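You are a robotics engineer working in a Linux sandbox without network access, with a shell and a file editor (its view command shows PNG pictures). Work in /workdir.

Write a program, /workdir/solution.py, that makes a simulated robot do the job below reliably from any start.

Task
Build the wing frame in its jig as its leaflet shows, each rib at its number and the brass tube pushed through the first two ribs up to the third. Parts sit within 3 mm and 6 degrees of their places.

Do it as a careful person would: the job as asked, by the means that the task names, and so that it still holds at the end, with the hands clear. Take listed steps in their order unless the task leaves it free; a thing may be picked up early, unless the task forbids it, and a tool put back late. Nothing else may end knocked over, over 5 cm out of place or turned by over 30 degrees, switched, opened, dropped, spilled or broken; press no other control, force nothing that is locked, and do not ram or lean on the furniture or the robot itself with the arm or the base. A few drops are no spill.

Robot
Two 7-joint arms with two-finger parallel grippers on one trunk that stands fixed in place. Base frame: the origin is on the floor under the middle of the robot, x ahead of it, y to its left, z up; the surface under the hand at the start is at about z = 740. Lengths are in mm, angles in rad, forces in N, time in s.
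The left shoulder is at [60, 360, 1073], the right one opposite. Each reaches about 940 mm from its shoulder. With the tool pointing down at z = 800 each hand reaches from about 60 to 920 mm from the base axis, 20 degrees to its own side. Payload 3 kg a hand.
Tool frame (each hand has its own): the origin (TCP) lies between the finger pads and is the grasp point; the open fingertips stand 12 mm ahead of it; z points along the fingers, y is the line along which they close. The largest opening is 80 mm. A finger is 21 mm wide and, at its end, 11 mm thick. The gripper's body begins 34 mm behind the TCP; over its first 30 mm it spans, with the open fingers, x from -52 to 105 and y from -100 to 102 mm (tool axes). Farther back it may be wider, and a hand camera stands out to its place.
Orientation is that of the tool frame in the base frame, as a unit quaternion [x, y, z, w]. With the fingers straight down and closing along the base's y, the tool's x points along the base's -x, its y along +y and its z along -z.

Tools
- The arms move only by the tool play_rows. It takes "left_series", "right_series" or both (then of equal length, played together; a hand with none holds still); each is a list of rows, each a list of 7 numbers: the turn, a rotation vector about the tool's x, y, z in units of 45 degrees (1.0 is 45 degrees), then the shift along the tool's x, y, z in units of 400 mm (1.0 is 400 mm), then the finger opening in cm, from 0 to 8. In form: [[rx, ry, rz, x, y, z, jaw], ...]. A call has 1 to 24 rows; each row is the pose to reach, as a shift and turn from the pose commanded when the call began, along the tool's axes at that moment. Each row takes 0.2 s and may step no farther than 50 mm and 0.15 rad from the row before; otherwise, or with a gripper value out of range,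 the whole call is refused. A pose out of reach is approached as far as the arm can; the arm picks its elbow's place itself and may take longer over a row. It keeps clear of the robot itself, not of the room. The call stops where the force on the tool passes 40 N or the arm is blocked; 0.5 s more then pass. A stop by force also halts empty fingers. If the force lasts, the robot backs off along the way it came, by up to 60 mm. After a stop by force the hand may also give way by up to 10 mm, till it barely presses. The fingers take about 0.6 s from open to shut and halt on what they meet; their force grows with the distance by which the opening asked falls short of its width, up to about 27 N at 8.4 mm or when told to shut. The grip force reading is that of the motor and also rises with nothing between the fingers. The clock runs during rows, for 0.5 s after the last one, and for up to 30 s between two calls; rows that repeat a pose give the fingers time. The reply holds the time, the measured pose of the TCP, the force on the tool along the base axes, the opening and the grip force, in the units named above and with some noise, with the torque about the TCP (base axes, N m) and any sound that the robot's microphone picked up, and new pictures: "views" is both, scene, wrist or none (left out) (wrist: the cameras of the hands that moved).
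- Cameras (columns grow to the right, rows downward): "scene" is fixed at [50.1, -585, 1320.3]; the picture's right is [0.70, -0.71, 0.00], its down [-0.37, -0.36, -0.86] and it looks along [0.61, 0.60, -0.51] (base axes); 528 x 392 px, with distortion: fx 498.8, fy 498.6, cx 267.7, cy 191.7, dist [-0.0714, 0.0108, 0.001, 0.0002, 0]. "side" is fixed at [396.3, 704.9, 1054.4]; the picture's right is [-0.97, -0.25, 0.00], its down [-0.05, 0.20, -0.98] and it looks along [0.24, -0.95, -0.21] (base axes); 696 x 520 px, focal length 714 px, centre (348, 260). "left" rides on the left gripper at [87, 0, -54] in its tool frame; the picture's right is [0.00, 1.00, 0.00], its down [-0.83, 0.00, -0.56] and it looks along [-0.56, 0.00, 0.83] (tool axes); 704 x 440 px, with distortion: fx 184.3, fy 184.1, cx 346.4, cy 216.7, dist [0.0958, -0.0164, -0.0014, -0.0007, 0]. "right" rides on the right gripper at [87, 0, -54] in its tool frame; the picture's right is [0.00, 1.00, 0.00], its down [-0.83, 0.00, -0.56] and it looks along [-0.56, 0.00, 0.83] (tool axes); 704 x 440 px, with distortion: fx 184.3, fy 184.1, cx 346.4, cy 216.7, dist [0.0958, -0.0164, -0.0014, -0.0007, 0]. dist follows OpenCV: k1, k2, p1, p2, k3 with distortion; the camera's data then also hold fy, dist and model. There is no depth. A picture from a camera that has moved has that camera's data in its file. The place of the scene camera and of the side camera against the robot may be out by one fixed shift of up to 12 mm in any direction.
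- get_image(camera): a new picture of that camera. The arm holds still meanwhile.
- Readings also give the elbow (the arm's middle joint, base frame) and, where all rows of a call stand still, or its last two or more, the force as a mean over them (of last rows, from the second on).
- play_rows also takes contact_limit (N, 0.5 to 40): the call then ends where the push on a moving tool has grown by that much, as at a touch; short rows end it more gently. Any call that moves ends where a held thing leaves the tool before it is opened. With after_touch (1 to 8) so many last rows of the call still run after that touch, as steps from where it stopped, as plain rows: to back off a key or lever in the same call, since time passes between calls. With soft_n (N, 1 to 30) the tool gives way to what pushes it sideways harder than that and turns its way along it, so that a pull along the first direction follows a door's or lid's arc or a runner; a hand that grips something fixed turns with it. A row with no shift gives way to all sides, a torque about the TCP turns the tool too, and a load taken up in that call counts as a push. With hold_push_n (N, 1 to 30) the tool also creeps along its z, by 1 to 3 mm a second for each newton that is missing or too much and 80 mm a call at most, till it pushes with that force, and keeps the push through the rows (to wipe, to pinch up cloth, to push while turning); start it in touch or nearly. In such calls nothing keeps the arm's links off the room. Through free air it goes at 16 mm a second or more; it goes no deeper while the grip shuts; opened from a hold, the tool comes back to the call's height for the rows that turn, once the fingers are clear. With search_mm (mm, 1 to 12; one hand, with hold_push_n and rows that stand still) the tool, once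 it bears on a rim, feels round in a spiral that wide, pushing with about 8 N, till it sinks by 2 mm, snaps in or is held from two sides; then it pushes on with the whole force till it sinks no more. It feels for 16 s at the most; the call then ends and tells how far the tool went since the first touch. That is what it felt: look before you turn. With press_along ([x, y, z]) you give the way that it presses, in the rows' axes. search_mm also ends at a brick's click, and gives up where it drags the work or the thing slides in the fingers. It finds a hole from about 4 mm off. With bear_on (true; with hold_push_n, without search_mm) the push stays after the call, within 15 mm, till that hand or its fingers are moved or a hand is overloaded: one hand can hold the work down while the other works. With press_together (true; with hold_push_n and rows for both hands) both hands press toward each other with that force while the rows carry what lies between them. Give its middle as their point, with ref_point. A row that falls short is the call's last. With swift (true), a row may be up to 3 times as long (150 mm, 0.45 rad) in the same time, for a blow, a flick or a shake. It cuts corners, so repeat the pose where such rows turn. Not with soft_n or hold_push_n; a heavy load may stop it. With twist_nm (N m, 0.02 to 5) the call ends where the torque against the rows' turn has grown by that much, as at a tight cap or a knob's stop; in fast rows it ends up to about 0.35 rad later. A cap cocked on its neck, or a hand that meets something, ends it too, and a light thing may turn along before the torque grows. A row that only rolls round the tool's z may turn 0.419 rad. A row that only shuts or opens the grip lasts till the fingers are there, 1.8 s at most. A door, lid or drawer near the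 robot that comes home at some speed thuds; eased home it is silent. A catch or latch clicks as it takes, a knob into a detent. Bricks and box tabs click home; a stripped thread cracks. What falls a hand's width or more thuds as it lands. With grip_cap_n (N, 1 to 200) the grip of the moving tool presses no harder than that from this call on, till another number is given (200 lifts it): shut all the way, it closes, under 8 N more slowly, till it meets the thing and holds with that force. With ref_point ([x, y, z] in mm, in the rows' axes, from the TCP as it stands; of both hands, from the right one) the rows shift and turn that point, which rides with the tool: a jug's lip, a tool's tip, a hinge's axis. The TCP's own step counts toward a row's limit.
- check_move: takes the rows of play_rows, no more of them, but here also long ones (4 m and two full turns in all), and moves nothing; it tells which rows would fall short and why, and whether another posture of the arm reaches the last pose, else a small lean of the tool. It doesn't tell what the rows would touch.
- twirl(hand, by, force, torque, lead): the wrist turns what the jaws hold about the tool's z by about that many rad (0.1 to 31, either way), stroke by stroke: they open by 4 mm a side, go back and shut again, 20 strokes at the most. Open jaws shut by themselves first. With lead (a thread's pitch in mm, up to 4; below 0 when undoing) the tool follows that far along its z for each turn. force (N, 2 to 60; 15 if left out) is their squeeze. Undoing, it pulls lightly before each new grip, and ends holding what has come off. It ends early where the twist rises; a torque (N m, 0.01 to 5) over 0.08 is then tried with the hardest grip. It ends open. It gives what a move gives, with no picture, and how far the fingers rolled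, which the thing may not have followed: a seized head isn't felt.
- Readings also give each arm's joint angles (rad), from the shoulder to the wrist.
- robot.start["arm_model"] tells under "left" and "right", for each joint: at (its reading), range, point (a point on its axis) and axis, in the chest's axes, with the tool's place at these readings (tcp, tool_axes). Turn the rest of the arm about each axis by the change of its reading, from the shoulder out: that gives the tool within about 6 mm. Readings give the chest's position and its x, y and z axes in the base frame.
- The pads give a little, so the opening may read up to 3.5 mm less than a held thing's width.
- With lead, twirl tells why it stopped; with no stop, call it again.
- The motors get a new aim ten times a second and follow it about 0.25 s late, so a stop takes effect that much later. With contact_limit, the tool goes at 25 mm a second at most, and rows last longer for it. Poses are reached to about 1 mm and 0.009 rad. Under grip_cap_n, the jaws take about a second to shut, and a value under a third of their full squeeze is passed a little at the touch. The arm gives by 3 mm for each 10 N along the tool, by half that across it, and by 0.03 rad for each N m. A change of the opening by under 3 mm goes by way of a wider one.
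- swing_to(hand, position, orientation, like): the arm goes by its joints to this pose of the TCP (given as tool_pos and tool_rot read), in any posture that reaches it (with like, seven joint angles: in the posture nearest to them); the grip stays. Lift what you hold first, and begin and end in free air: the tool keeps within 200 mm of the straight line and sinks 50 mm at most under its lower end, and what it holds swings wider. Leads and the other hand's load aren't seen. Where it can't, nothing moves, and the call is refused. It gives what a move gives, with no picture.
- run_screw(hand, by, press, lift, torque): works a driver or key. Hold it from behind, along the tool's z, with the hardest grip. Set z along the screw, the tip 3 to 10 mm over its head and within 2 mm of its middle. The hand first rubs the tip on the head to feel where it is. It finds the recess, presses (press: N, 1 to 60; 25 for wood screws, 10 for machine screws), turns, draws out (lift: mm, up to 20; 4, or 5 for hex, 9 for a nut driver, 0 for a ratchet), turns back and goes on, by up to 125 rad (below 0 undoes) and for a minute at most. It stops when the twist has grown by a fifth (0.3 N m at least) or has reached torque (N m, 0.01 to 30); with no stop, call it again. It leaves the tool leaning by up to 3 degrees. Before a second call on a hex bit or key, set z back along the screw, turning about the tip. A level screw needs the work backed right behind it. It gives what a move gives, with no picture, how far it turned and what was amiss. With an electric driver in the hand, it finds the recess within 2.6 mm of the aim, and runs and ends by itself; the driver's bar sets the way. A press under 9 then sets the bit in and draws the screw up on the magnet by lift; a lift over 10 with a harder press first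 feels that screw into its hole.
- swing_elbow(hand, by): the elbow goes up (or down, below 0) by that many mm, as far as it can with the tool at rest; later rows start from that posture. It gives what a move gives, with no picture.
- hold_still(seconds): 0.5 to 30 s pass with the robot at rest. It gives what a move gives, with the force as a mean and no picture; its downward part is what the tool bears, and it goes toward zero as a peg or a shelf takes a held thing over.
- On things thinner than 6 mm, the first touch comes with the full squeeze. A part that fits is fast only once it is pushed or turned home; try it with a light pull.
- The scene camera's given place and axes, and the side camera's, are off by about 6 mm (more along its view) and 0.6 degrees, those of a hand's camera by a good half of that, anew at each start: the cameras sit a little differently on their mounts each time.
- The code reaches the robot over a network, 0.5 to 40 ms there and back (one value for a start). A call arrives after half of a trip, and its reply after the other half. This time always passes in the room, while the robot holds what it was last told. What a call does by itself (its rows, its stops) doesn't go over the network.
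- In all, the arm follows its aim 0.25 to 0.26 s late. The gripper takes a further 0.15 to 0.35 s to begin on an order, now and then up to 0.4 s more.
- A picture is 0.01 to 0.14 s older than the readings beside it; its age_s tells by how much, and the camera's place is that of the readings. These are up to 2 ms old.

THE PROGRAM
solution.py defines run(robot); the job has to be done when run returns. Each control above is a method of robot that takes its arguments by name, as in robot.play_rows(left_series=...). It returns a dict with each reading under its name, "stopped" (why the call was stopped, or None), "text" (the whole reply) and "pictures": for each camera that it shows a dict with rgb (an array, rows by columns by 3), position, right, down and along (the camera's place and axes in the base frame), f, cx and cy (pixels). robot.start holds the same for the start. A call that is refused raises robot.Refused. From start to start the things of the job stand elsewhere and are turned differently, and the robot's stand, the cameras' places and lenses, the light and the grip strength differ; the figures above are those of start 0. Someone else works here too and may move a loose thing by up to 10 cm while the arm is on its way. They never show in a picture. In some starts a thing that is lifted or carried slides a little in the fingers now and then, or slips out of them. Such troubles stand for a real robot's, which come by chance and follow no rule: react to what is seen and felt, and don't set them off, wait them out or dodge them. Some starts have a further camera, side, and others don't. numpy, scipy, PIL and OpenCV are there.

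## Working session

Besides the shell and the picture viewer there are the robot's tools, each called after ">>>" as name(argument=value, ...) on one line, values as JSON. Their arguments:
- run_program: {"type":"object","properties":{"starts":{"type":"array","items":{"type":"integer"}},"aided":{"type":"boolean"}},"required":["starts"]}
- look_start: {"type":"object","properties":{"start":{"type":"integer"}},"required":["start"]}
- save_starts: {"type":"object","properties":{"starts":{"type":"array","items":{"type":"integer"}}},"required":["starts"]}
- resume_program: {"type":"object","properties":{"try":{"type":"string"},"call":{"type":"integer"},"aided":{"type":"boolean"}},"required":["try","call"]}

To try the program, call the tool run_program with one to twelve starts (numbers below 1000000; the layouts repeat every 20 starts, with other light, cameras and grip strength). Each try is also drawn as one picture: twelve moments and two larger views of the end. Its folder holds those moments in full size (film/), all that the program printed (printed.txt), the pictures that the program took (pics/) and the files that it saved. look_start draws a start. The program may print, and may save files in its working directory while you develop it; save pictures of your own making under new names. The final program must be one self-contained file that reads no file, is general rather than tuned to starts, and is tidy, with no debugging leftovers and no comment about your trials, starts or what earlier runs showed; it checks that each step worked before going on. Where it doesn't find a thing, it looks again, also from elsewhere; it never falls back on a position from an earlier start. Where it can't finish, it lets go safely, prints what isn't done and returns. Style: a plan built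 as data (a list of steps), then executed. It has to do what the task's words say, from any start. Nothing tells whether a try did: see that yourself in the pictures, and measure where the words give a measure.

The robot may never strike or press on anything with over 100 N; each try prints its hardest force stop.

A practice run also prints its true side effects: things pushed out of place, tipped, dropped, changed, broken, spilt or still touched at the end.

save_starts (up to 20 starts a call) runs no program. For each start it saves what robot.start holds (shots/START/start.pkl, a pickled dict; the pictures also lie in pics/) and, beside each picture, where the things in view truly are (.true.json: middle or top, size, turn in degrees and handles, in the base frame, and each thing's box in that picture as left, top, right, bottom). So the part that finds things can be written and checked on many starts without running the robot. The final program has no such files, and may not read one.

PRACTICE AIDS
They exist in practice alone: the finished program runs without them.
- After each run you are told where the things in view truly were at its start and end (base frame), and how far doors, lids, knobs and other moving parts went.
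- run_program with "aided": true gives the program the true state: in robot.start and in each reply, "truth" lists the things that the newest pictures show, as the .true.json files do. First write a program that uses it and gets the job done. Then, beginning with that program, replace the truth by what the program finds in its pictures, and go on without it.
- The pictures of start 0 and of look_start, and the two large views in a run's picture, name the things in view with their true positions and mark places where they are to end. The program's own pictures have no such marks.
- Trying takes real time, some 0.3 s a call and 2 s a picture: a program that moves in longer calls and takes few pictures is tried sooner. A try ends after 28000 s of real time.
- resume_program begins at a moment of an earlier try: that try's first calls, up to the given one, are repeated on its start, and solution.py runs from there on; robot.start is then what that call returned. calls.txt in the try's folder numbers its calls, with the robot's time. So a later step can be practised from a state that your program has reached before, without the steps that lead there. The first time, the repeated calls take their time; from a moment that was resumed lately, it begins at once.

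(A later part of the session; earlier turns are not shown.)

```bash
cd /workdir; ls; ls src dev runs; wc -l src/*.py; cat src/a_geometry.py src/b_models.py
```

```text
__pycache__
all.txt
dev
pics
runs
shots
solution.py
src
start0
dev:
V.pkl
W.pkl
ba.py
ba2.py
base.py
build.sh
ed.py
fitdims.py
geo.py
h2.py
hook.py
hviews.pkl
jigviews.pkl
layouts.py
log.sh
notes.py
off.py
ortho.py
rect.py
sh.py
sheet.py
survey_hook.py
t1.py
t10.py
t11.py
t12.py
t13.py
t14.py
t15.py
t16.py
t17.py
t18.py
t19.py
t2.py
t20.py
t3.py
t4.py
t5.py
t6.py
t7.py
t8.py
t9.py

runs:
002_start0
003_start0
004_start0
005_start0
006_start0
009_start1
009_start13
009_start16
010_start1
011_start1
012_start1
013_start2
014_start2
015_start2

src:
a_geometry.py
b_models.py
c_vision.py
d_hand.py
e_bench.py
f_grip.py
g_steps.py
  152 src/a_geometry.py
  159 src/b_models.py
  229 src/c_vision.py
  131 src/d_hand.py
  166 src/e_bench.py
  140 src/f_grip.py
  136 src/g_steps.py
 1113 total
"""Builds the model wing frame in its jig, following the leaflet.

Every thing on the bench is modelled as convex pieces. The hand cameras find
the things by fitting those models to the edges in their pictures; the same
models give the clearances for each grip. Lengths are in mm, and angles in
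degrees unless they are part of a rotation vector.
"""
import functools
import itertools
from dataclasses import dataclass

import cv2
import numpy as np
from scipy.ndimage import gaussian_filter1d, map_coordinates
from scipy.spatial import ConvexHull
from scipy.spatial.transform import Rotation


class Setback(Exception):
    """A step did not work out; it can be tried again after a new look."""


# ---------------------------------------------------------------- geometry

def pose(shift=(0, 0, 0), **turns):
    """A 4 x 4 pose: the shift, then the named turns (x=, y=, z=) in order."""
    result = np.eye(4)
    for axis, angle in turns.items():
        result[:3, :3] = result[:3, :3] @ cv2.Rodrigues(np.radians(angle) * np.eye(3)["xyz".index(axis)])[0]
    result[:3, 3] = shift
    return result


def twist(six):
    """The pose of a shift and a rotation vector."""
    result = pose(six[:3])
    result[:3, :3] = Rotation.from_rotvec(six[3:]).as_matrix()
    return result


def untwist(frame):
    return np.r_[frame[:3, 3], Rotation.from_matrix(frame[:3, :3]).as_rotvec()]


def inverse(frame):
    result = np.eye(4)
    result[:3, :3] = frame[:3, :3].T
    result[:3, 3] = -frame[:3, :3].T @ frame[:3, 3]
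    return result


def apply(frame, points):
    return np.asarray(points, float) @ frame[:3, :3].T + frame[:3, 3]


def moved(frame, shift):
    """The pose shifted along the base axes."""
    return pose(shift) @ frame


def between(first, second, share):
    """The pose that lies this share of the way from the first to the second."""
    return first @ twist(untwist(inverse(first) @ second) * share)


def heading(frame):
    return np.degrees(np.arctan2(frame[1, 0], frame[0, 0]))


def unit(vectors):
    return vectors / np.maximum(np.linalg.norm(vectors, axis=-1, keepdims=True), 1e-9)


def box(xs, ys, zs):
    return np.array(list(itertools.product(xs, ys, zs)), float)


def prism(outline, ys):
    """An outline in x and z, drawn out along y."""
    return np.array([(x, y, z) for y in ys for x, z in outline], float)


def circle(radius, sides=16):
    angles = np.arange(sides) * 2 * np.pi / sides
    return radius * np.c_[np.cos(angles), np.sin(angles)]


class Shape:
    """Convex pieces, with points sampled along their edges."""

    def __init__(self, pieces, spacing=2.5):
        faces, samples = [], []
        for corners in pieces:
            planes = []
            for plane in ConvexHull(corners).equations:
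                if not any(np.allclose(plane, known, atol=1e-5) for known in planes):
                    planes.append(plane)
            planes = np.array(planes)
            faces.append(planes)
            touching = np.abs(corners @ planes[:, :3].T + planes[:, 3]) < 1e-3
            for a, b in itertools.combinations(range(len(corners)), 2):
                shared = np.flatnonzero(touching[a] & touching[b])
                if len(shared) == 2:
                    edge = corners[b] - corners[a]
                    length = np.linalg.norm(edge)
                    count = int(np.clip(length / spacing, min(3, np.ceil(length / 1.5)), 60))
                    samples += [np.vstack([corners[a] + edge * (i + 0.5) / count, edge / length,
                                           planes[shared, :3]]) for i in range(count)]
        samples = np.array(samples)
        self.points, self.tangents, self.normals = samples[:, 0], samples[:, 1], samples[:, 2:]
        self.planes = np.tile([0.0, 0, 0, -1], (len(faces), max(map(len, faces)), 1))
        for row, planes in zip(self.planes, faces):
            row[:len(planes)] = planes
        self.corners = np.vstack(pieces)
        self.low, self.high = self.corners.min(0), self.corners.max(0)
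        self.centres = np.array([(p.min(0) + p.max(0)) / 2 for p in pieces])
        self.radii = np.array([np.linalg.norm(np.ptp(p, axis=0)) / 2 for p in pieces])

    def hit(self, origin, rays):
        """How far each ray goes before it meets the shape (inf if it misses)."""
        towards = self.centres - origin
        aside = np.sum(towards ** 2, 1) - (rays @ towards.T) ** 2
        ray, piece = np.nonzero(aside < self.radii ** 2)
        planes = self.planes[piece]
        rate = np.einsum("ijk,ik->ij", planes[..., :3], rays[ray]) + 1e-12
        crossing = -(planes[..., :3] @ origin + planes[..., 3]) / rate
        enter = np.where(rate < 0, crossing, -np.inf).max(1)
        leave = np.where(rate > 0, crossing, np.inf).min(1)
        met = (enter < leave) & (enter > 0)
        distance = np.full(len(rays), np.inf)
        np.minimum.at(distance, ray[met], enter[met])
        return distance

    def clearance(self, points, limit):
        """About how far the nearest of the points is outside the shape, up to the limit."""
        points = points[np.all((points > self.low - limit) & (points < self.high + limit), axis=1)]
        apart = np.linalg.norm(points[:, None] - self.centres, axis=2) - self.radii
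        point, piece = np.nonzero(apart < limit)
        planes = self.planes[piece]
        outside = np.einsum("ijk,ik->ij", planes[..., :3], points[point]) + planes[..., 3]
        outside[~planes[..., :3].any(2)] = -np.inf
        return outside.max(1).min(initial=limit)


def distance(first, first_pose, second, second_pose, limit):
    """About how far two shapes are apart, up to the limit; below 0 they overlap."""
    into = inverse(second_pose) @ first_pose
    corners = apply(into, first.corners)
    if np.any(corners.min(0) > second.high + limit) or np.any(corners.max(0) < second.low - limit):
        return limit
    return min(second.clearance(apply(into, first.points), limit),
               first.clearance(apply(inverse(into), second.points), limit))


# ---------------------------------------------------------------- the kit
#
# The jig's frame lies on its plan sheet: x runs from the leading to the
# trailing edge and y from the tip to the root. A part's frame has x along its
# length, from nose to tail or from tip to root, and y across it.

TABLE = 740.0
BOARD = 14.2
SEAT = 12.7
SPAR_X = -33.5
RIB_YS = 160.0 - 44.0 * np.arange(7)
STRIP_HALF = 147.0
STRIP_Y = 16.8
WEB_TOP = 13.8
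TUBE_HOLE = (22.0, 0.0, 9.0)
TUBE_HALF = 50.0
SLOTS = 32.0 * np.arange(-3, 4)

# Colour mixes in which a thing stands out from its surroundings.
WOOD = (1.0, 0.0, -1.0)
DARK = (-0.3, -0.6, -0.1)
GREY = (0.4, -1.0, 0.2)
PAPER = (1.0, -0.9, 0.0)


@dataclass(eq=False)
class Thing:
    name: str
    kind: str
    shape: Shape
    colour: tuple
    home: np.ndarray = None
    bulk: Shape = None
    lines: np.ndarray = None
    pose: np.ndarray = None

    def __post_init__(self):
        self.bulk = self.bulk or self.shape


def strip_line(root_x, sweep):
    """The place of a strip that moves by sweep along x from one rib to the next."""
    slope = sweep / 44.0
    return pose((root_x + slope * (STRIP_Y - RIB_YS[0]), STRIP_Y, SEAT), z=-np.degrees(np.arctan(slope)))


LEADING_LINE, SPAR_LINE, TRAILING_LINE = strip_line(-74.2, -2), strip_line(SPAR_X, 0), strip_line(71.35, 6)


def cradle(place, half, top):
    """A post with a chamfered slot along its y."""
    outer = half + 3.4
    wall = np.array([(half, 0), (outer, 0), (outer, top), (half + 2, top), (half, top - 2.4)])
    pieces = [box((-outer, outer), (-3.5, 3.5), (-SEAT, 0))]
    pieces += [prism(wall * (side, 1), (-3.5, 3.5)) for side in (-1, 1)]
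    return [apply(place, piece) for piece in pieces]


def jig_model():
    posts = [box((-45.4, 14.3), (-152.4, -134.5), (0, SEAT))]
    for x, y in itertools.product((-49.5, 11.5), RIB_YS):
        posts += cradle(pose((x, y, SEAT), z=90), 2.44, 7.9)
    for line, half, stop in ((LEADING_LINE, 4.47, 8), (SPAR_LINE, 4.47, 19.9), (TRAILING_LINE, 8.45, 5.8)):
        for y in (138, 50, -82):
            posts += cradle(line @ pose((0, (y - STRIP_Y) / line[1, 1], 0)), half, 5.9)
        x = apply(line, (0, 150.7, 0))[0]
        posts.append(box((x - 4.85, x + 4.85), (164.6, 170.4), (0, SEAT + stop)))
    pins = [box((x - 2.5, x + 2.5), (-146, -141), (SEAT, SEAT + 12)) for x in (-33.5, 2.5)]
    board = box((-96, 96), (-187, 187), (-BOARD, 0))
    printed = [[(x, y, 0), (1, 0, 0)] for k, y in enumerate(RIB_YS) for x in np.arange(-60 + 1.5 * k, 62 - 6.2 * k, 2)]
    printed += [[(x, y, 0), (0, 1, 0)] for x in (-29.5, -37.5) for y in np.arange(-130, 130, 3)]
    return Thing("jig", "fixture", Shape(posts), DARK, bulk=Shape(posts + pins + [board]), lines=np.array(printed))


def holder_model():
    pieces = [box((-110, 110), (-43, 43), (0, 5))]
    for y in (-32.5, 30):
        ys = (y - 4.5, y + 4.5)
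        pieces.append(box((-106, 106), ys, (5, 12)))
        pieces += [box((x + 2.5 * side, x + 6 * side), ys, (12, 19)) for x in SLOTS for side in (-1, 1)]
    return Thing("rib holder", "fixture", Shape(pieces), GREY)


def rack_model():
    pieces = [box((-58, 58), (-124, 124), (0, 4))]
    pieces += [box((-56, 56), (y - 4, y + 4), (4, 18)) for y in (-110, -35, 35, 110)]
    pieces += [box((x - 1.5, x + 1.5), (y - 4, y + 4), (18, 23)) for x in (-54, -42) for y in (-35, 35)]
    return Thing("stick holder", "fixture", Shape(pieces), GREY)


def leaflet_model():
    """The leaning card; its frame lies in the middle of its foot."""
    card, stand = (prism([(0, 0), (134, 265), (134 + back, 265), (back, 0)], (-210, 210)) for back in (2, 100))
    return Thing("leaflet", "fixture", Shape([card]), PAPER, bulk=Shape([stand]))


def rib_model(k):
    nose, tail, notch = -35.7 + 2 * k, 96.0 - 6 * k, 4.45
    front = [(nose + 1.2, 0), (nose, 1.2), (-notch, 0)]
    front += [(nose + (-notch - nose) * share, z) for share, z in ((0, 10), (0.25, 13.8), (0.6, 17.3), (1, 20.3))]
    rear = [(tail - 1.2, 0), (tail, 1.2), (notch, 0)]
    rear += [(notch + (tail - notch) * share, z) for share, z in ((0, 20.1), (0.27, 18.6), (0.6, 13.4), (1, 5))]
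    pieces = [prism(front, (-2, 2)), prism(rear, (-2, 2)), box((-notch - 1, notch + 1), (-2, 2), (6.15, WEB_TOP))]
    return Thing(f"rib {k + 1}", "rib", Shape(pieces), WOOD, home=pose((SPAR_X, RIB_YS[k], SEAT)))


def strip_model(name, section, line):
    corners = apply(pose(z=-90), prism(section, (-STRIP_HALF, STRIP_HALF)))
    return Thing(name, "strip", Shape([corners]), WOOD, home=line @ pose(z=90))


def block_model():
    profile = [(0.02, 0), (0, 3.4), (0, 10.1), (0.14, 18), (0.31, 19.7), (0.51, 18.4), (1, 2.8), (1, 0)]
    sections = [(15, -51.4, 51.7, 1), (-3.1, -47.3, 48.5, 0.95), (-13.5, -36.7, 37.5, 0.7), (-15.1, -29.9, 29.8, 0.59)]
    corners = [(nose + (tail - nose) * share, y, z * scale) for y, nose, tail, scale in sections for share, z in profile]
    return Thing("tip block", "block", Shape([np.array(corners)]), WOOD, home=pose((-12.8, -145.4, SEAT)))


def tube_model():
    corners = np.vstack([prism(circle(4), (2 - TUBE_HALF, TUBE_HALF - 2)), prism(circle(3), (-TUBE_HALF, TUBE_HALF))])
    home = pose((SPAR_X, RIB_YS[2] + 2 + TUBE_HALF, SEAT)) @ pose(TUBE_HOLE, z=90)
    return Thing("tube", "tube", Shape([apply(pose(z=-90), corners)]), WOOD, home=home)


def kit():
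    spar = [(-3.2, 0), (-4, 0.8), (-4, 5.2), (-3.2, 6), (3.2, 6), (4, 5.2), (4, 0.8), (3.2, 0)]
    leading = [(-3, 0), (4, 0), (4, 10), (0, 8.7), (-3, 6.8), (-4, 3.5), (-4, 1.2)]
    trailing = [(-8, 0), (8, 0), (8, 1.9), (-8, 5.5)]
    things = [jig_model(), holder_model(), rack_model(), leaflet_model(),
              strip_model("trailing edge", trailing, TRAILING_LINE),
              strip_model("leading edge", leading, LEADING_LINE),
              strip_model("lower spar", spar, SPAR_LINE),
              strip_model("upper spar", spar, moved(SPAR_LINE, (0, 0, WEB_TOP))),
              *map(rib_model, range(7)), block_model(), tube_model()]
    return {thing.name: thing for thing in things}


@functools.lru_cache(maxsize=None)
def gripper_shape(opening):
    """Fingers, body, camera and wrist in the tool's frame, for a whole-numbered opening."""
    tip = [(0, 12), (11.2, 12), (12.2, 2), (0, 2)]
    shank = [(0, 2), (12.2, 2), (27, -22), (30, -34), (0, -34)]
    pieces = [np.array([(x, side * (opening / 2 + y), z) for x in (-10.5, 10.5) for y, z in outline])
              for side in (-1, 1) for outline in (tip, shank)]
    pieces.append(box((-34, 34), (-103, 103), (-105, -33)))
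    pieces.append(box((-52, 87), (-24, 24), (-105, -44)))
    pieces.append(prism(circle(20, 8) + (87, -54), (-22, 22)))
    pieces.append(box((-52, 52), (-52, 52), (-230, -105)))
    return Shape(pieces, spacing=6.0)


def fingers_as_seen(opening):
    """The fingers' pads and shanks as the camera sees them."""
    pad = [(0, 10), (14, 10), (16, -9), (0, -9)]
    shank = [(5, -6), (17, -4), (28, -22), (28, -40), (12, -40), (12, -22)]
    return [np.array([(x, side * (opening / 2 + y), z) for x in (-11, 11) for y, z in outline])
            for side in (-1, 1) for outline in (pad, shank)]
```

```bash
cd /workdir; cat src/c_vision.py src/d_hand.py
```

```text
# ---------------------------------------------------------------- vision

class View:
    """One picture of a hand's camera."""

    def __init__(self, hand, picture):
        self.hand, self.tool = hand, hand.tool
        self.rgb = np.asarray(picture["rgb"], np.float32)
        self.focal = np.array([picture["f"], picture.get("fy", picture["f"])])
        self.centre = np.array([picture["cx"], picture["cy"]])
        self.dist = picture.get("dist", np.zeros(5))
        self.given = pose(picture["position"])
        self.given[:3, :3] = np.transpose([picture["right"], picture["down"], picture["along"]])
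        self.clear = np.zeros(self.rgb.shape[:2], np.uint8)
        self.clear[6:-66, 6:-6] = 1
        for piece in fingers_as_seen(hand.gap):
            outline = cv2.convexHull(np.int32(self.project(apply(self.tool, piece)).round()))
            cv2.fillConvexPoly(self.clear, outline, 0)
            cv2.polylines(self.clear, [outline], True, 0, 1 if hand.gap < 40 else 12)

    @property
    def frame(self):
        return self.given @ self.hand.mount_error

    def project(self, points):
        """The pixels of base-frame points; those out of the lens's range land far outside."""
        local = apply(inverse(self.frame), points)
        x, y = np.moveaxis(local[..., :2] / np.maximum(local[..., 2:], 1e-3), -1, 0)
        k1, k2, p1, p2, k3 = self.dist
        x, y = np.clip(x, -5, 5), np.clip(y, -5, 5)
        r2 = np.minimum(x * x + y * y, 4.5)
        gain = 1 + r2 * (k1 + r2 * (k2 + r2 * k3))
        bent = (x * gain + 2 * p1 * x * y + p2 * (r2 + 2 * x * x), y * gain + p1 * (r2 + 2 * y * y) + 2 * p2 * x * y)
        return np.stack(bent, -1) * self.focal + self.centre

    def usable(self, pixels):
        """Whether the pixels lie in the picture, clear of the gripper."""
        return sample(self.clear, pixels, order=0) > 0

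    def classes(self):
        """How much each pixel looks like wood, dark plastic and paper; the gripper's body gives the white."""
        white = np.median(self.rgb[-40:-5, 200:-200], axis=(0, 1))
        rgb = cv2.GaussianBlur(self.rgb, (0, 0), 0.6) / white
        red, green, blue = np.moveaxis(rgb, -1, 0)
        level = rgb.mean(2)
        wood = ramp((red - blue) / (0.4 * level + 0.6), 0.09, 0.22) * ramp(red - green, -0.08, -0.02)
        plain = np.clip(1 - wood - ramp((green - red) / (level + 0.05), 0.1, 0.22), 0, 1)
        light = ramp(level, 0.45, 0.65)
        return np.dstack([wood, plain * (1 - light), plain * light]).astype(np.float32)


def ramp(values, low, high):
    return np.clip((values - low) / (high - low), 0, 1)


def sample(image, pixels, order=1):
    return map_coordinates(image, [pixels[..., 1], pixels[..., 0]], order=order)


def overhead(views, mix, points):
    """The mix of classes that the views show on a level grid of points, the steep and near views counting most."""
    total, weights = 0.0, 1e-12
    for view in views:
        pixels = view.project(points).astype(np.float32)
        sight = view.frame[:3, 3] - points
        weight = sight[..., 2] ** 4 / np.sum(sight ** 2, -1) ** 3
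        weight *= cv2.remap(view.clear, pixels, None, cv2.INTER_NEAREST)
        total += weight * cv2.remap(view.classes @ np.float32(mix), pixels, None, cv2.INTER_LINEAR)
        weights += weight
    return total / weights


def outline_of(points):
    """The lines (normal and offset) round the points as seen from above."""
    return ConvexHull(points[:, :2]).equations


def stencil(corners, cell):
    """Points and weights that add up to 1 on a footprint and 0 around it; the ends count as much as the middle."""
    low, high = corners[:, :2].min(0), corners[:, :2].max(0)
    axes = [np.arange(a - 5 * cell, b + 5 * cell, cell / 2) for a, b in zip(low, high)]
    points = np.stack(np.meshgrid(*axes), -1).reshape(-1, 2)
    lines = outline_of(corners)
    outside = (points @ lines[:, :2].T + lines[:, 2]).max(1)
    long = np.argmax(high - low)
    along = points[:, long] - (low + high)[long] / 2
    beyond = np.abs(along) - (high - low)[long] / 2
    abreast = (points[:, 1 - long] > low[1 - long]) & (points[:, 1 - long] < high[1 - long])
    inside, ring = outside < 0, (outside > 1.5 * cell) & (outside < 4.5 * cell)
    weights = (inside / inside.sum() - (ring & (beyond < 0)) / np.sum(ring & (beyond < 0))) / 3
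    for end in (along < 0, along > 0):
        within, past = inside & end & (beyond > -4 * cell), ring & end & abreast & (beyond > 0)
        weights += (within / within.sum() - past / past.sum()) / 3
    return points[weights != 0], weights[weights != 0]


def search(views, corners, mix, centre, span, yaws, cell=1.5, taken=()):
    """The best place (score, pose) for a footprint within the span of the centre, whose z is the height to look at.

    The outlines in taken belong to other things and are blanked out.
    """
    points, weights = stencil(corners, cell)
    radius = int(np.linalg.norm(points, axis=1).max() / cell) + 2
    counts = np.ceil(np.broadcast_to(span, 2) / cell).astype(int)
    xs, ys = (middle + cell * np.arange(-count - radius, count + radius + 1) for middle, count in zip(centre, counts))
    grid = np.stack(np.broadcast_arrays(xs[None], ys[:, None], centre[2]), -1)
    seen = overhead(views, mix, grid).astype(np.float32)
    for other in taken:
        outline = cv2.convexHull(np.int32(((other[:, :2] - (xs[0], ys[0])) / cell).round()))
        cv2.fillConvexPoly(seen, outline, 0)
        cv2.polylines(seen, [outline], True, 0, 2)
    best = (-np.inf, None)
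    for yaw in yaws:
        cells = np.int32((points @ pose(z=yaw)[:2, :2].T / cell).round()) + radius
        kernel = np.zeros((2 * radius + 1,) * 2, np.float32)
        np.add.at(kernel, (cells[:, 1], cells[:, 0]), weights)
        _, score, _, (column, row) = cv2.minMaxLoc(cv2.matchTemplate(seen, kernel, cv2.TM_CCORR))
        if score > best[0]:
            best = (score, pose(grid[row + radius, column + radius], z=yaw))
    return best


def outline_samples(view, thing, others):
    """The thing's edges that stand out against the background: points and directions across them, in its frame."""
    shape, eye = thing.shape, apply(inverse(thing.pose), view.frame[:3, 3])
    sight = shape.points - eye
    facing = np.einsum("ijk,ik->ij", shape.normals, unit(sight))
    rim = (facing[:, 0] * facing[:, 1] < 0) & view.usable(view.project(apply(thing.pose, shape.points)))
    points, sight = shape.points[rim], sight[rim]
    across = unit(np.cross(shape.tangents[rim], sight))
    across *= np.sign(np.einsum("ik,ijk->i", across, shape.normals[rim]))[:, None]
    depth = np.linalg.norm(sight, axis=1)
    pixel = across * depth[:, None] / (1.2 * view.focal[0])
    free = np.isfinite(shape.hit(eye, unit(sight - 1.2 * pixel)))
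    for steps in (0.3, 2.5):
        free &= np.isinf(shape.hit(eye, unit(sight + steps * pixel)))
    free &= shape.hit(eye, unit(sight - 0.05 * pixel)) > depth - 1.5
    points, across, tangents, pixel, depth = (a[free] for a in (points, across, shape.tangents[rim], pixel, depth))
    free = np.ones(len(points), bool)
    for other in others:
        into = inverse(other.pose) @ thing.pose
        for steps in (-2, 2.5):
            met = other.bulk.hit(apply(into, eye), unit(points + steps * pixel - eye) @ into[:3, :3].T)
            free &= np.isinf(met) if other.colour == thing.colour and steps > 0 else met > depth - 1.5
    return points[free], across[free], tangents[free]


def printed_samples(view, thing, others):
    """The points of the thing's printed lines that nothing covers."""
    points, tangents = thing.lines[:, 0], thing.lines[:, 1]
    across = np.cross(tangents, (0, 0, 1))
    free = view.usable(view.project(apply(thing.pose, points)))
    for other in (thing, *others):
        into = inverse(other.pose) @ thing.pose
        eye = apply(inverse(other.pose), view.frame[:3, 3])
        for side in (-2.5, 2.5):
            sight = apply(into, points[free] + side * across[free]) - eye
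            free[free] = other.bulk.hit(eye, unit(sight)) > np.linalg.norm(sight, axis=1) - 1
    return points[free], across[free], tangents[free]


def find_edges(view, thing, samples, reach, printed):
    """Looks across each sample for the picture's edge or line, as far as reach pixels.

    Gives the points that were in sight, the pixels found, the directions across them, and which were found.
    """
    points, across, tangents = samples
    pixels, ahead, aside = (view.project(apply(thing.pose, points + 0.1 * step)) for step in (0, tangents, across))
    normals = unit(ahead - pixels) @ [[0, 1], [-1, 0]]
    normals *= np.sign(np.sum((aside - pixels) * normals, 1))[:, None]
    seen = view.usable(pixels + 2.5 * normals) & view.usable(pixels - 2.5 * normals)
    points, pixels, normals = points[seen], pixels[seen], normals[seen]
    offsets = np.arange(-reach - 5, reach + 5.1, 0.25)
    profiles = sample(view.rgb @ np.float32(thing.colour), pixels[:, None] + normals[:, None] * offsets[:, None])
    if printed:
        strength, least = -gaussian_filter1d(profiles, 6, order=2) * 36, 1.5
    else:
        strength, least = -gaussian_filter1d(profiles, 3.5, order=1) * 4, 3.5
    peaks = np.zeros_like(strength)
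    inner = strength[:, 1:-1]
    peaks[:, 1:-1] = inner * ((inner >= strength[:, :-2]) & (inner > strength[:, 2:]))
    best = np.argmax(peaks * (np.abs(offsets) <= reach) * (1 - 0.5 * np.abs(offsets) / reach), 1).clip(1, len(offsets) - 2)
    before, peak, after = (strength[np.arange(len(best)), best + k] for k in (-1, 0, 1))
    offset = offsets[best] + 0.125 * (before - after) / np.minimum(before - 2 * peak + after, -1e-6)
    return points, pixels + normals * offset[:, None], normals, (peak > least) & (np.abs(offset) <= reach)


def fit(views, thing, spread, others=(), reaches=(6, 3, 2), calibrate=False):
    """Moves the thing's pose till its edges lie on the pictures'; gives the share of them that then do.

    spread: how far the pose may be off, in mm along and degrees about the thing's axes. With calibrate,
    the views are of one hand and the error of its camera's mount is found as well.
    """
    start, swell = thing.pose, 0.0
    firmness = 1 / np.r_[spread[:3], np.radians(spread[3:]), 0.15, np.r_[5, 5, 5, 0.01, 0.01, 0.01][:6 * calibrate]]
    share = 0.0
    for reach in reaches:
        found = [(view, False, *find_edges(view, thing, outline_samples(view, thing, others), reach, False))
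                 for view in views]
        if thing.lines is not None:
            found += [(view, True, *find_edges(view, thing, printed_samples(view, thing, others), reach, True))
                      for view in views]
        for _ in range(4):
            slopes, misses, hits = [], [], []
            for view, printed, points, pixels, normals, good in found:
                placed = apply(thing.pose, points)
                now = view.project(placed)
                slope = np.stack([np.sum((view.project(placed + step) - now) * normals, 1) for step in 0.01 * np.eye(3)], 1) / 0.01
                own, lens = slope @ thing.pose[:3, :3], slope @ view.frame[:3, :3]
                columns = [own, np.cross(points, own), np.full((len(points), 1), 1.0 - printed)]
                if calibrate:
                    columns += [-lens, -np.cross(apply(inverse(view.frame), placed), lens)]
                slopes.append(np.hstack(columns))
                misses.append(np.sum((pixels - now) * normals, 1) - swell * (not printed))
                hits.append(good)
            slopes, misses, hits = map(np.concatenate, (slopes, misses, hits))
            weights = hits / (1 + (misses / (reach / 4)) ** 2)
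            off = np.r_[untwist(inverse(start) @ thing.pose), swell, untwist(views[0].hand.mount_error)[:6 * calibrate]]
            step = np.linalg.solve(slopes.T * weights @ slopes + np.diag(firmness ** 2),
                                   slopes.T @ (weights * misses) - firmness ** 2 * off)
            thing.pose = thing.pose @ twist(step[:6])
            swell += step[6]
            if calibrate:
                views[0].hand.mount_error = views[0].hand.mount_error @ twist(step[7:])
        share = np.sum(hits & (np.abs(misses) < 1.0)) / (len(misses) + 5)
    return share


# ---------------------------------------------------------------- the hands

DOWN = pose(y=180)
CAMERA = np.array([87.0, 0.0, -54.0])
WIDE = 80.0
UP = np.array([0.0, 0.0, 1.0])


def tool_pose(place, yaw=0.0, lean=0.0, roll=0.0):
    """Fingers down. At yaw 0 the camera is on the robot's side; lean points the fingers away from it."""
    return pose(place, z=yaw, y=-lean, x=roll) @ DOWN


def camera_pose(place, yaw=0.0, lean=0.0, roll=0.0):
    """The tool's pose that puts its camera at the place."""
    return tool_pose(place, yaw, lean, roll) @ pose(-CAMERA)


class Hand:
    """One arm with its gripper and camera."""

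    def __init__(self, robot, side):
        self.robot, self.side = robot, side
        self.sign = 1 if side == "left" else -1
        self.shoulder = np.array([60.0, 360.0 * self.sign, 1073.0])
        self.rest = tool_pose((430, 470 * self.sign, 1010))
        self.mount_error = np.eye(4)
        self.load, self.hold = None, None
        self.read(robot.start)
        self.aim, self.jaw = self.tool, WIDE

    def read(self, reply):
        self.tool = pose(reply[f"{self.side}_tool_pos"])
        self.tool[:3, :3] = Rotation.from_quat(reply[f"{self.side}_tool_rot"]).as_matrix()
        self.gap = reply[f"{self.side}_finger_gap"]
        self.force = np.array(reply.get(f"{self.side}_mean force", reply[f"{self.side}_ft_force"]), float)
        if self.load:
            self.load.pose = self.tool @ self.hold

    def look(self):
        return View(self, self.robot.get_image(camera=self.side)["pictures"][self.side])

    def yaw(self, tool):
        """The tool's yaw, counted within the wrist's travel, and how far that is from the travel's middle."""
        axes = tool @ DOWN
        yaw = np.degrees(np.arctan2(axes[1, 0] - axes[0, 1], axes[0, 0] + axes[1, 1]))
        out = tool[:3, 3] - self.shoulder
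        middle = np.degrees(np.arctan2(out[1], out[0])) - 45 * self.sign
        off = (yaw - middle + 180) % 360 - 180
        return middle + off, abs(off)

    def spare_reach(self, tool):
        """How many mm the arm has to spare at this pose; below 0 it is out of reach."""
        out = apply(tool, (0, 0, -207)) - self.shoulder
        along = out @ tool[:3, 2]
        stretch = np.hypot(np.linalg.norm(out - along * tool[:3, 2]) - 88, along)
        return min(710 - stretch, stretch - 260, 4 * (148 - self.yaw(tool)[1]))

    def path(self, start, end, step=40.0, ease=True):
        """Poses for rows from start to end, turning the way that the wrist allows."""
        yaws = self.yaw(start)[0], self.yaw(end)[0]
        tilts = [pose(z=-yaw) @ moved(tool, -tool[:3, 3]) for yaw, tool in zip(yaws, (start, end))]
        turn = np.radians(abs(yaws[1] - yaws[0])) + np.linalg.norm(untwist(inverse(tilts[0]) @ tilts[1])[3:])
        shift = end[:3, 3] - start[:3, 3]
        rows = max(np.linalg.norm(shift) / step, turn / min(0.13, step / 150))
        count = int(max(1.5 * rows, np.sqrt(20 * rows)) if ease else rows) + 1
        shares = np.arange(1, count + 1) / count
        shares = shares ** 2 * (3 - 2 * shares) if ease else shares
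        return [pose(start[:3, 3] + shift * share, z=np.interp(share, (0, 1), yaws)) @ between(*tilts, share)
                for share in shares]

    def play(self, tools, jaw=None, **options):
        """Runs through the poses, one to a row; tells whether a touch stopped it."""
        self.jaw = self.jaw if jaw is None else float(np.clip(jaw, 0, WIDE))
        for first in range(0, len(tools), 24):
            batch = tools[first:first + 24]
            steps = [untwist(inverse(self.aim) @ tool) for tool in batch]
            rows = [[*map(float, step[3:] / (np.pi / 4)), *map(float, step[:3] / 400), self.jaw / 10] for step in steps]
            reply = self.robot.play_rows(**{f"{self.side}_series": rows}, **options)
            self.read(reply)
            miss = untwist(inverse(batch[-1]) @ self.tool)
            if reply["stopped"] or np.linalg.norm(miss[:3]) > 12 or np.linalg.norm(miss[3:]) > 0.08:
                if reply["stopped"] and "contact_limit" in options:
                    start, way = self.aim[:3, 3], (batch[-1] - self.aim)[:3, 3]
                    self.aim = between(self.aim, batch[-1], (self.tool[:3, 3] - start) @ way / max(way @ way, 1e-6))
                    return True
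                self.aim = self.tool
                raise Setback(f"the {self.side} hand fell short: {reply['stopped'] or 'out of reach'}")
            self.aim = batch[-1]
        return False

    def go(self, *stops, jaw=None, step=40.0):
        tools = [self.aim]
        for stop in stops:
            if not np.allclose(stop, tools[-1], atol=1e-3):
                tools += self.path(tools[-1], stop, step)
        self.play(tools[1:] + tools[-1:], jaw)
        # Rows count from the robot's own aim, which the readings show only roughly.
        self.aim = between(self.aim, self.tool, 0.3)

    def settle_on(self, goal, tolerance=0.35):
        """Corrects the pose until the readings show it at the goal."""
        self.go(goal, step=12.0)
        for _ in range(6):
            miss = untwist(inverse(goal) @ self.tool)
            if np.hypot(*miss[:2]) < tolerance and abs(miss[2]) < 2 * tolerance and np.abs(miss[3:]).max() < tolerance / 100:
                break
            self.aim = between(self.aim, self.tool, 0.5)
            self.play([goal])

    def feel(self, goal, limit=2.0, step=0.8):
        """Moves slowly toward the goal; tells whether it touched something on the way."""
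        return self.play(self.path(self.aim, goal, step, ease=False), contact_limit=limit)

    def press(self, way, force, far):
        """Creeps along the way, giving to the sides, until it is held up with that force or has gone too far."""
        start = self.tool
        rows = [[0.0] * 6 + [self.jaw / 10]] * 5
        while (self.tool - start)[:3, 3] @ way < far:
            before = self.tool
            self.read(self.robot.play_rows(**{f"{self.side}_series": rows}, hold_push_n=force, soft_n=1,
                                           press_along=[*map(float, way @ self.aim[:3, :3])]))
            self.aim = self.tool
            note("press", (self.tool - start)[:3, 3], self.force)
            if np.linalg.norm((self.tool - before)[:3, 3]) < 0.25:
                break

    def set_jaw(self, opening, **options):
        self.play([self.aim] * 3, opening, **options)
```

```bash
cd /workdir; cat src/e_bench.py src/f_grip.py
```

```text
# ---------------------------------------------------------------- the bench

# How far a thing may be from where it is thought to be: mm along, then degrees about its axes.
STANDING = (10.0, 10.0, 0.005, 0.002, 0.002, 3.0)
LYING = (3.0, 3.0, 0.4, 0.05, 0.02, 2.0)
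ASKEW = (3.0, 3.0, 8.0, 0.3, 8.0, 3.0)
RACK_PLACES = {"trailing edge": 48, "leading edge": 21, "lower spar": -2, "upper spar": -25}
JIG_VIEWS = (((-20, 0, 165), 0, -20), ((-120, 0, 95), 0, 20), ((-70, -50, 120), 40, 0),
             ((-20, -100, 110), 80, 10), ((-20, 100, 110), -80, 10))


class Bench:
    """The two hands, and what is known of the things before them."""

    def __init__(self, robot):
        self.things = kit()
        self.jig, self.holder, self.rack, self.leaflet = (
            self.things[name] for name in ("jig", "rib holder", "stick holder", "leaflet"))
        self.hands = [Hand(robot, "right"), Hand(robot, "left")]
        self.built = []
        self.calibrated = False

    def known(self, *but):
        return [thing for thing in self.things.values() if thing.pose is not None and thing not in but]

    def home(self, part):
        return self.jig.pose @ part.home

    # ---- room to move

    def fits(self, shape, place, margin, *but):
        """Whether the shape, put there, keeps this far from the table and the things."""
        if apply(place, shape.corners)[:, 2].min() < TABLE + margin:
            return False
        return all(distance(shape, place, thing.bulk, thing.pose, margin) >= margin for thing in self.known(*but))

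    def is_free(self, hand, tool, opening, margin=6.0):
        """Whether the hand, with what it holds, can stand at this pose in free air."""
        return (hand.spare_reach(tool) > -3 and self.fits(gripper_shape(round(opening)), tool, margin, hand.load)
                and (not hand.load or self.fits(hand.load.shape, tool @ hand.hold, margin, hand.load)))

    def travel(self, hand, goal, jaw=None):
        """Takes the hand to the goal by a clear way, after the other one has made room."""
        for other in self.hands:
            if other is not hand and goal is not hand.rest and np.abs(other.aim - other.rest).max() > 20:
                self.travel(other, other.rest)
        opening = hand.gap if jaw is None else max(jaw, hand.gap)
        near = np.linalg.norm((goal - hand.aim)[:3, 3]) < 150
        for height, back in ((0, 0), (835, 0), (890, 0), (950, 0), (950, 70), (1000, 150))[1 - near:]:
            ups = [moved(tool, (0, 0, max(0, height - tool[2, 3]))) for tool in (hand.aim, goal)]
            over = [moved(tool, (-back, 0, 0)) for tool in ups]
            if all(self.is_free(hand, tool, opening, 4.0) for tool in hand.path(*over, 20, ease=False)):
                if height:
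                    hand.go(ups[0], over[0])
                return hand.go(over[1], ups[1], goal, jaw=jaw)
        raise Setback(f"no clear way for the {hand.side} hand")

    # ---- looking

    def look_from(self, hand, tools, enough=99):
        """Pictures from those of the poses that the hand can take."""
        views = []
        for tool in tools:
            if len(views) < enough and hand.spare_reach(tool) > 0 and self.is_free(hand, tool, WIDE):
                self.travel(hand, tool, WIDE)
                views.append(hand.look())
        return views

    def fit(self, views, thing, spread=LYING, reaches=(6, 3, 2), calibrate=False):
        """Refines a thing's pose; the parts in the jig move with it."""
        before = thing.pose
        share = fit(views, thing, spread, self.known(thing), reaches, calibrate)
        for part in self.built if thing is self.jig else ():
            part.pose = thing.pose @ inverse(before) @ part.pose
        note("fit", thing.name, len(views), share, thing.pose, "moved", inverse(before) @ thing.pose)
        return share

    def spot(self, views, thing, places, span, turns, level=0.0, mix=(1, 0, 0), cell=1.5):
        """Searches round each of the places for the thing's footprint, and moves the thing to the best."""
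        taken = [apply(other.pose, other.shape.corners) for other in self.known(thing)
                 if other.kind != "fixture" and thing.kind != "fixture"]
        found = []
        for place in places:
            score, best = search(views, thing.bulk.corners, mix, place[:3, 3] + (0, 0, level), span,
                                 heading(place) + np.asarray(turns), cell, taken)
            found.append((score, moved(best, (0, 0, -level))))
        score, thing.pose = max(found, key=lambda item: item[0])
        note("spot", thing.name, score, thing.pose)
        return score

    def face(self, views, thing, spread=LYING, reaches=(8, 4, 2)):
        """Fits the thing as it is and turned end for end, and keeps the better."""
        middle = (thing.bulk.low + thing.bulk.high) * (1, 1, 0)
        results = []
        for thing.pose in (thing.pose, thing.pose @ pose(middle, z=180)):
            results.append((fit(views, thing, spread, self.known(thing), reaches), thing.pose))
        share, thing.pose = max(results, key=lambda item: item[0])
        note("face", thing.name, [r[0] for r in results], thing.pose)
        return share

    def survey(self, shift=0.0):
        """Looks over the whole bench and finds every thing anew."""
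        views = []
        for hand in self.hands:
            views += self.look_from(hand, [camera_pose((680 - shift, y * hand.sign + shift, 1000), -90 * hand.sign, -22)
                                           for y in (285, 165, 45)])
        for thing in self.things.values():
            thing.pose = None
        self.find_fixtures(views)
        if not self.calibrated:
            self.calibrate(views)
            self.find_fixtures(views)
        for part in self.things.values():
            if part.kind != "fixture" and part not in self.built:
                self.find_part(views, part)
        for fixture in (self.rack, self.holder):
            self.fit(views, fixture, STANDING)

    def find_fixtures(self, views):
        built, self.built = self.built, []
        score = self.spot(views, self.jig, [pose((650, -50, TABLE + BOARD))], (200, 300), range(-90, 90, 2), 0, (0, 0.5, 1), 3)
        share = self.face(views, self.jig, STANDING, (10, 6, 3))
        self.built = built
        for part in built:
            part.pose = self.home(part)
        if score < 0.3 or share < 0.4:
            raise Setback("the jig was not found")
        behind = pose(apply(self.jig.pose, (180, 0, -BOARD)))
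        self.spot(views, self.rack, [behind], 120, range(-30, 31, 2), 4, (0.5, 1, 0), 2)
        self.fit(views, self.rack, STANDING)
        self.spot(views, self.holder, [pose((620, 150, TABLE))], (170, 230), range(-90, 90, 2), 5, (0.5, 1, 0), 2)
        self.fit(views, self.holder, STANDING)
        foot = box((0, 12), (-210, 210), (0, 1))
        self.leaflet.pose = search(views, foot, (0.3, 0, 1), apply(self.rack.pose, (80, 90, 0)), (100, 130), range(-15, 16), 2)[1]
        self.fit(views, self.leaflet, STANDING, (12, 8, 4, 2))

    def calibrate(self, overview):
        """Finds how each hand's camera sits on its mount, from pictures of the jig."""
        for hand in self.hands[::-1]:
            middle = self.jig.pose @ pose((0, 20 + 80 * hand.sign, 0))
            overview = overview + self.look_from(hand, [middle @ camera_pose(*view) for view in JIG_VIEWS])
        for hand, spread in zip(self.hands, (STANDING, (0.003,) * 6)):
            views = [view for view in overview if view.hand is hand]
            if self.fit(views, self.jig, spread, (10, 6, 3, 2), calibrate=True) < 0.8:
                raise Setback("the pictures of the jig do not agree")
            note("mount", hand.side, hand.mount_error)
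        self.calibrated = True

    def find_part(self, views, part):
        """Looks for a part where it is kept, and else anywhere on the bench."""
        if part.kind == "strip":
            place = self.rack.pose @ pose((RACK_PLACES[part.name], 0, 18), z=90)
            score = self.spot(views, part, [place], (8, 15), np.arange(-3, 3.1, 0.5), 3)
            share = self.fit(views, part)
        elif part.kind == "rib":
            score = self.spot(views, part, [self.holder.pose @ pose((x, -15.5, 12), z=90) for x in SLOTS], 3, [0], 4)
            share = self.fit(views, part)
        elif part.kind == "block":
            score = self.spot(views, part, [pose((740, 100, TABLE))], (170, 270), range(0, 360, 4), 4)
            share = self.face(views, part)
        else:
            places = [self.rack.pose @ pose((-48, 0, z), z=90) for z in (4, 13, 22)]
            score = self.spot(views, part, places, (70, 120), range(-90, 90, 3))
            share = self.fit(views, part, ASKEW)


# ---------------------------------------------------------------- choosing grips

@dataclass(frozen=True)
class Handling:
    """How a kind of part is gripped. spots: (along, height) in its frame, the best first."""
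    spots: tuple
    rolls: tuple
    force: float


HANDLING = {
    "block": Handling(((-3, 15), (-3, 18), (-17, 18), (12, 18)), (0, 5, -5, 10, -10, 14, -14), 12),
    "strip": Handling(((-54.8, 9.5), (-10.8, 9.5), (77.2, 9.5)), (0, 3, -3, 6, -6, 9, -9, 12, -12, 15, -15), 12),
    "rib": Handling(((19.5, 15), (19.5, 18)), (0,), 12),
    "tube": Handling(((19, 6.5), (19, 8.5), (17, 6.5), (17, 8.5)), (0, 5, -5, 10, -10), 20),
}
LEANS = (0, 8, -8, 16, -16, 24, -24)
PLAYS = (1.2, 1.6, 2.5, 4.0, 6.0)
RELEASE = 4.0


@dataclass
class Grip:
    """pick: the tool's pose in the part's frame; hold: the part's pose in the tool's frame once gripped."""
    hand: Hand
    pick: np.ndarray
    hold: np.ndarray
    opening: float
    cost: float


def width_of(part):
    return part.shape.high[1] - part.shape.low[1]


def choose_grip(bench, part, source, stations):
    """The best grip that takes the part from the source pose to all the stations, or None."""
    handling, half = HANDLING[part.kind], part.shape.high[2] / 2
    releasing = gripper_shape(round(width_of(part) + RELEASE))
    options = []
    for hand, (rank, (along, height)), flip, lean in itertools.product(
            bench.hands, enumerate(handling.spots), (0, 180), LEANS):
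        square = tool_pose((along, 0, height), flip, lean)
        spare = min(hand.spare_reach(station @ square) for station in stations)
        for roll in handling.rolls if spare > 3 else ():
            pick = pose((0, 0, half), x=roll) @ moved(square, (0, 0, -half))
            least = min(spare, hand.spare_reach(source @ pick))
            cost = 3 * rank + flip / 45 + 0.3 * abs(lean) + 0.8 * abs(roll) + 0.3 * max(0, 25 - least)
            if least > 3:
                across = width_of(part) + 2 * half * np.sin(np.radians(abs(roll)))
                options.append(Grip(hand, pick, inverse(square), across, cost))
    best = None
    for grip in sorted(options, key=lambda option: option.cost):
        if best and best.cost < grip.cost + 20 / PLAYS[-1]:
            break
        plays = list(itertools.takewhile(lambda play: bench.fits(
            gripper_shape(round(grip.opening + 2 * play)), source @ grip.pick, min(0.7 * play, 3.0), part), PLAYS))
        if plays and all(bench.fits(releasing, station @ inverse(grip.hold), 0.8, part) for station in stations):
            grip.opening += 2 * plays[-1]
            grip.cost += 20 / plays[-1]
            best = grip if not best or grip.cost < best.cost else best
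    return best


@dataclass
class Rake:
    """Open fingers that go down behind a part at start and pull it along to end."""
    hand: Hand
    start: np.ndarray
    end: np.ndarray
    opening: float


def choose_rake(bench, part, shift):
    """A way to pull the part by the shift along its y, toward the robot, or None."""
    side, half = np.sign(shift), width_of(part) / 2
    opening, alongs = (WIDE, (-25, 25, 0)) if part.kind == "strip" else (30, (0,))
    fingers = gripper_shape(round(opening))
    for lean, facing, hand, along, level in itertools.product(
            (0, 8, 16, 20, 25, 30, 35, 40), (1, -1), bench.hands, alongs, (3, 5, 7)):
        def tool_at(back):
            return tool_pose((along, -side * back, level), -90 * side * facing, lean * facing) @ pose((-10.5 * facing, 0, -12))
        if level > part.shape.high[2] - 2 or hand.spare_reach(part.pose @ tool_at(half + 4)) < 5:
            continue
        touch = next(back for back in np.arange(0, half + 20, 0.5)
                     if distance(fingers, tool_at(back), part.shape, np.eye(4), 1) > 0)
        start, end = (part.pose @ tool_at(back) for back in (max(touch, half - 3) + 2, touch - abs(shift)))
        if all(bench.fits(fingers, between(start, end, share), 1.2, part) for share in np.linspace(0, 1, 6)):
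            note("rake", hand.side, lean, facing, along, level, touch)
            return Rake(hand, start, end, opening)
    return None


@dataclass
class Route:
    """How a part gets to its place: raked into reach first, or set down on the way, where need be."""
    grip: Grip
    rake: Rake = None
    rest: np.ndarray = None


def rests_for(bench, part):
    """Where the part can be set down for a new grip."""
    if part.kind == "block":
        return [bench.jig.pose @ pose((x, y, 0), z=turn)
                for x, y, turn in ((-13, 3, -90), (-15, -19, 90), (42, -16, -90), (42, -16, 90))]
    if part.kind == "tube":
        return [bench.rack.pose @ pose((-48, 0, 22), z=90)]
    return []


def choose_route(bench, part, stations):
    """The least awkward way to take the part to the stations."""
    toward = -np.sign(part.pose[0, 1])
    targets = [(0.0, stations, None)]
    rests = rests_for(bench, part)
    if all(np.linalg.norm((rest - part.pose)[:3, 3]) > 15 for rest in rests):
        onward = [(choose_grip(bench, part, rest, stations), rest) for rest in rests]
        targets += [(6 + grip.cost, [rest], rest) for grip, rest in onward if grip]
    options = []
    for shift in range(0, 60, 4):
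        if options and min(option[0] for option in options) < 10 + 4 * (shift > 0) + 0.05 * shift:
            break
        if shift == 4:
            continue
        source = part.pose @ pose((0, toward * shift, 0))
        if shift and (part.kind in ("rib", "tube") or not bench.fits(part.shape, moved(source, (0, 0, 2.5)), 1, part)):
            break
        for extra, goals, rest in targets:
            grip = choose_grip(bench, part, source, goals)
            if grip:
                options.append((grip.cost + extra + 8 * (shift > 0) + 0.05 * shift, shift, Route(grip, None, rest)))
    for cost, shift, route in sorted(options, key=lambda option: option[0]):
        route.rake = choose_rake(bench, part, toward * shift) if shift else None
        if route.rake or not shift:
            note("route", part.name, cost, shift, route.rest is not None, describe(route.grip))
            return route
    raise Setback(f"there is no room to grip the {part.name}")
```

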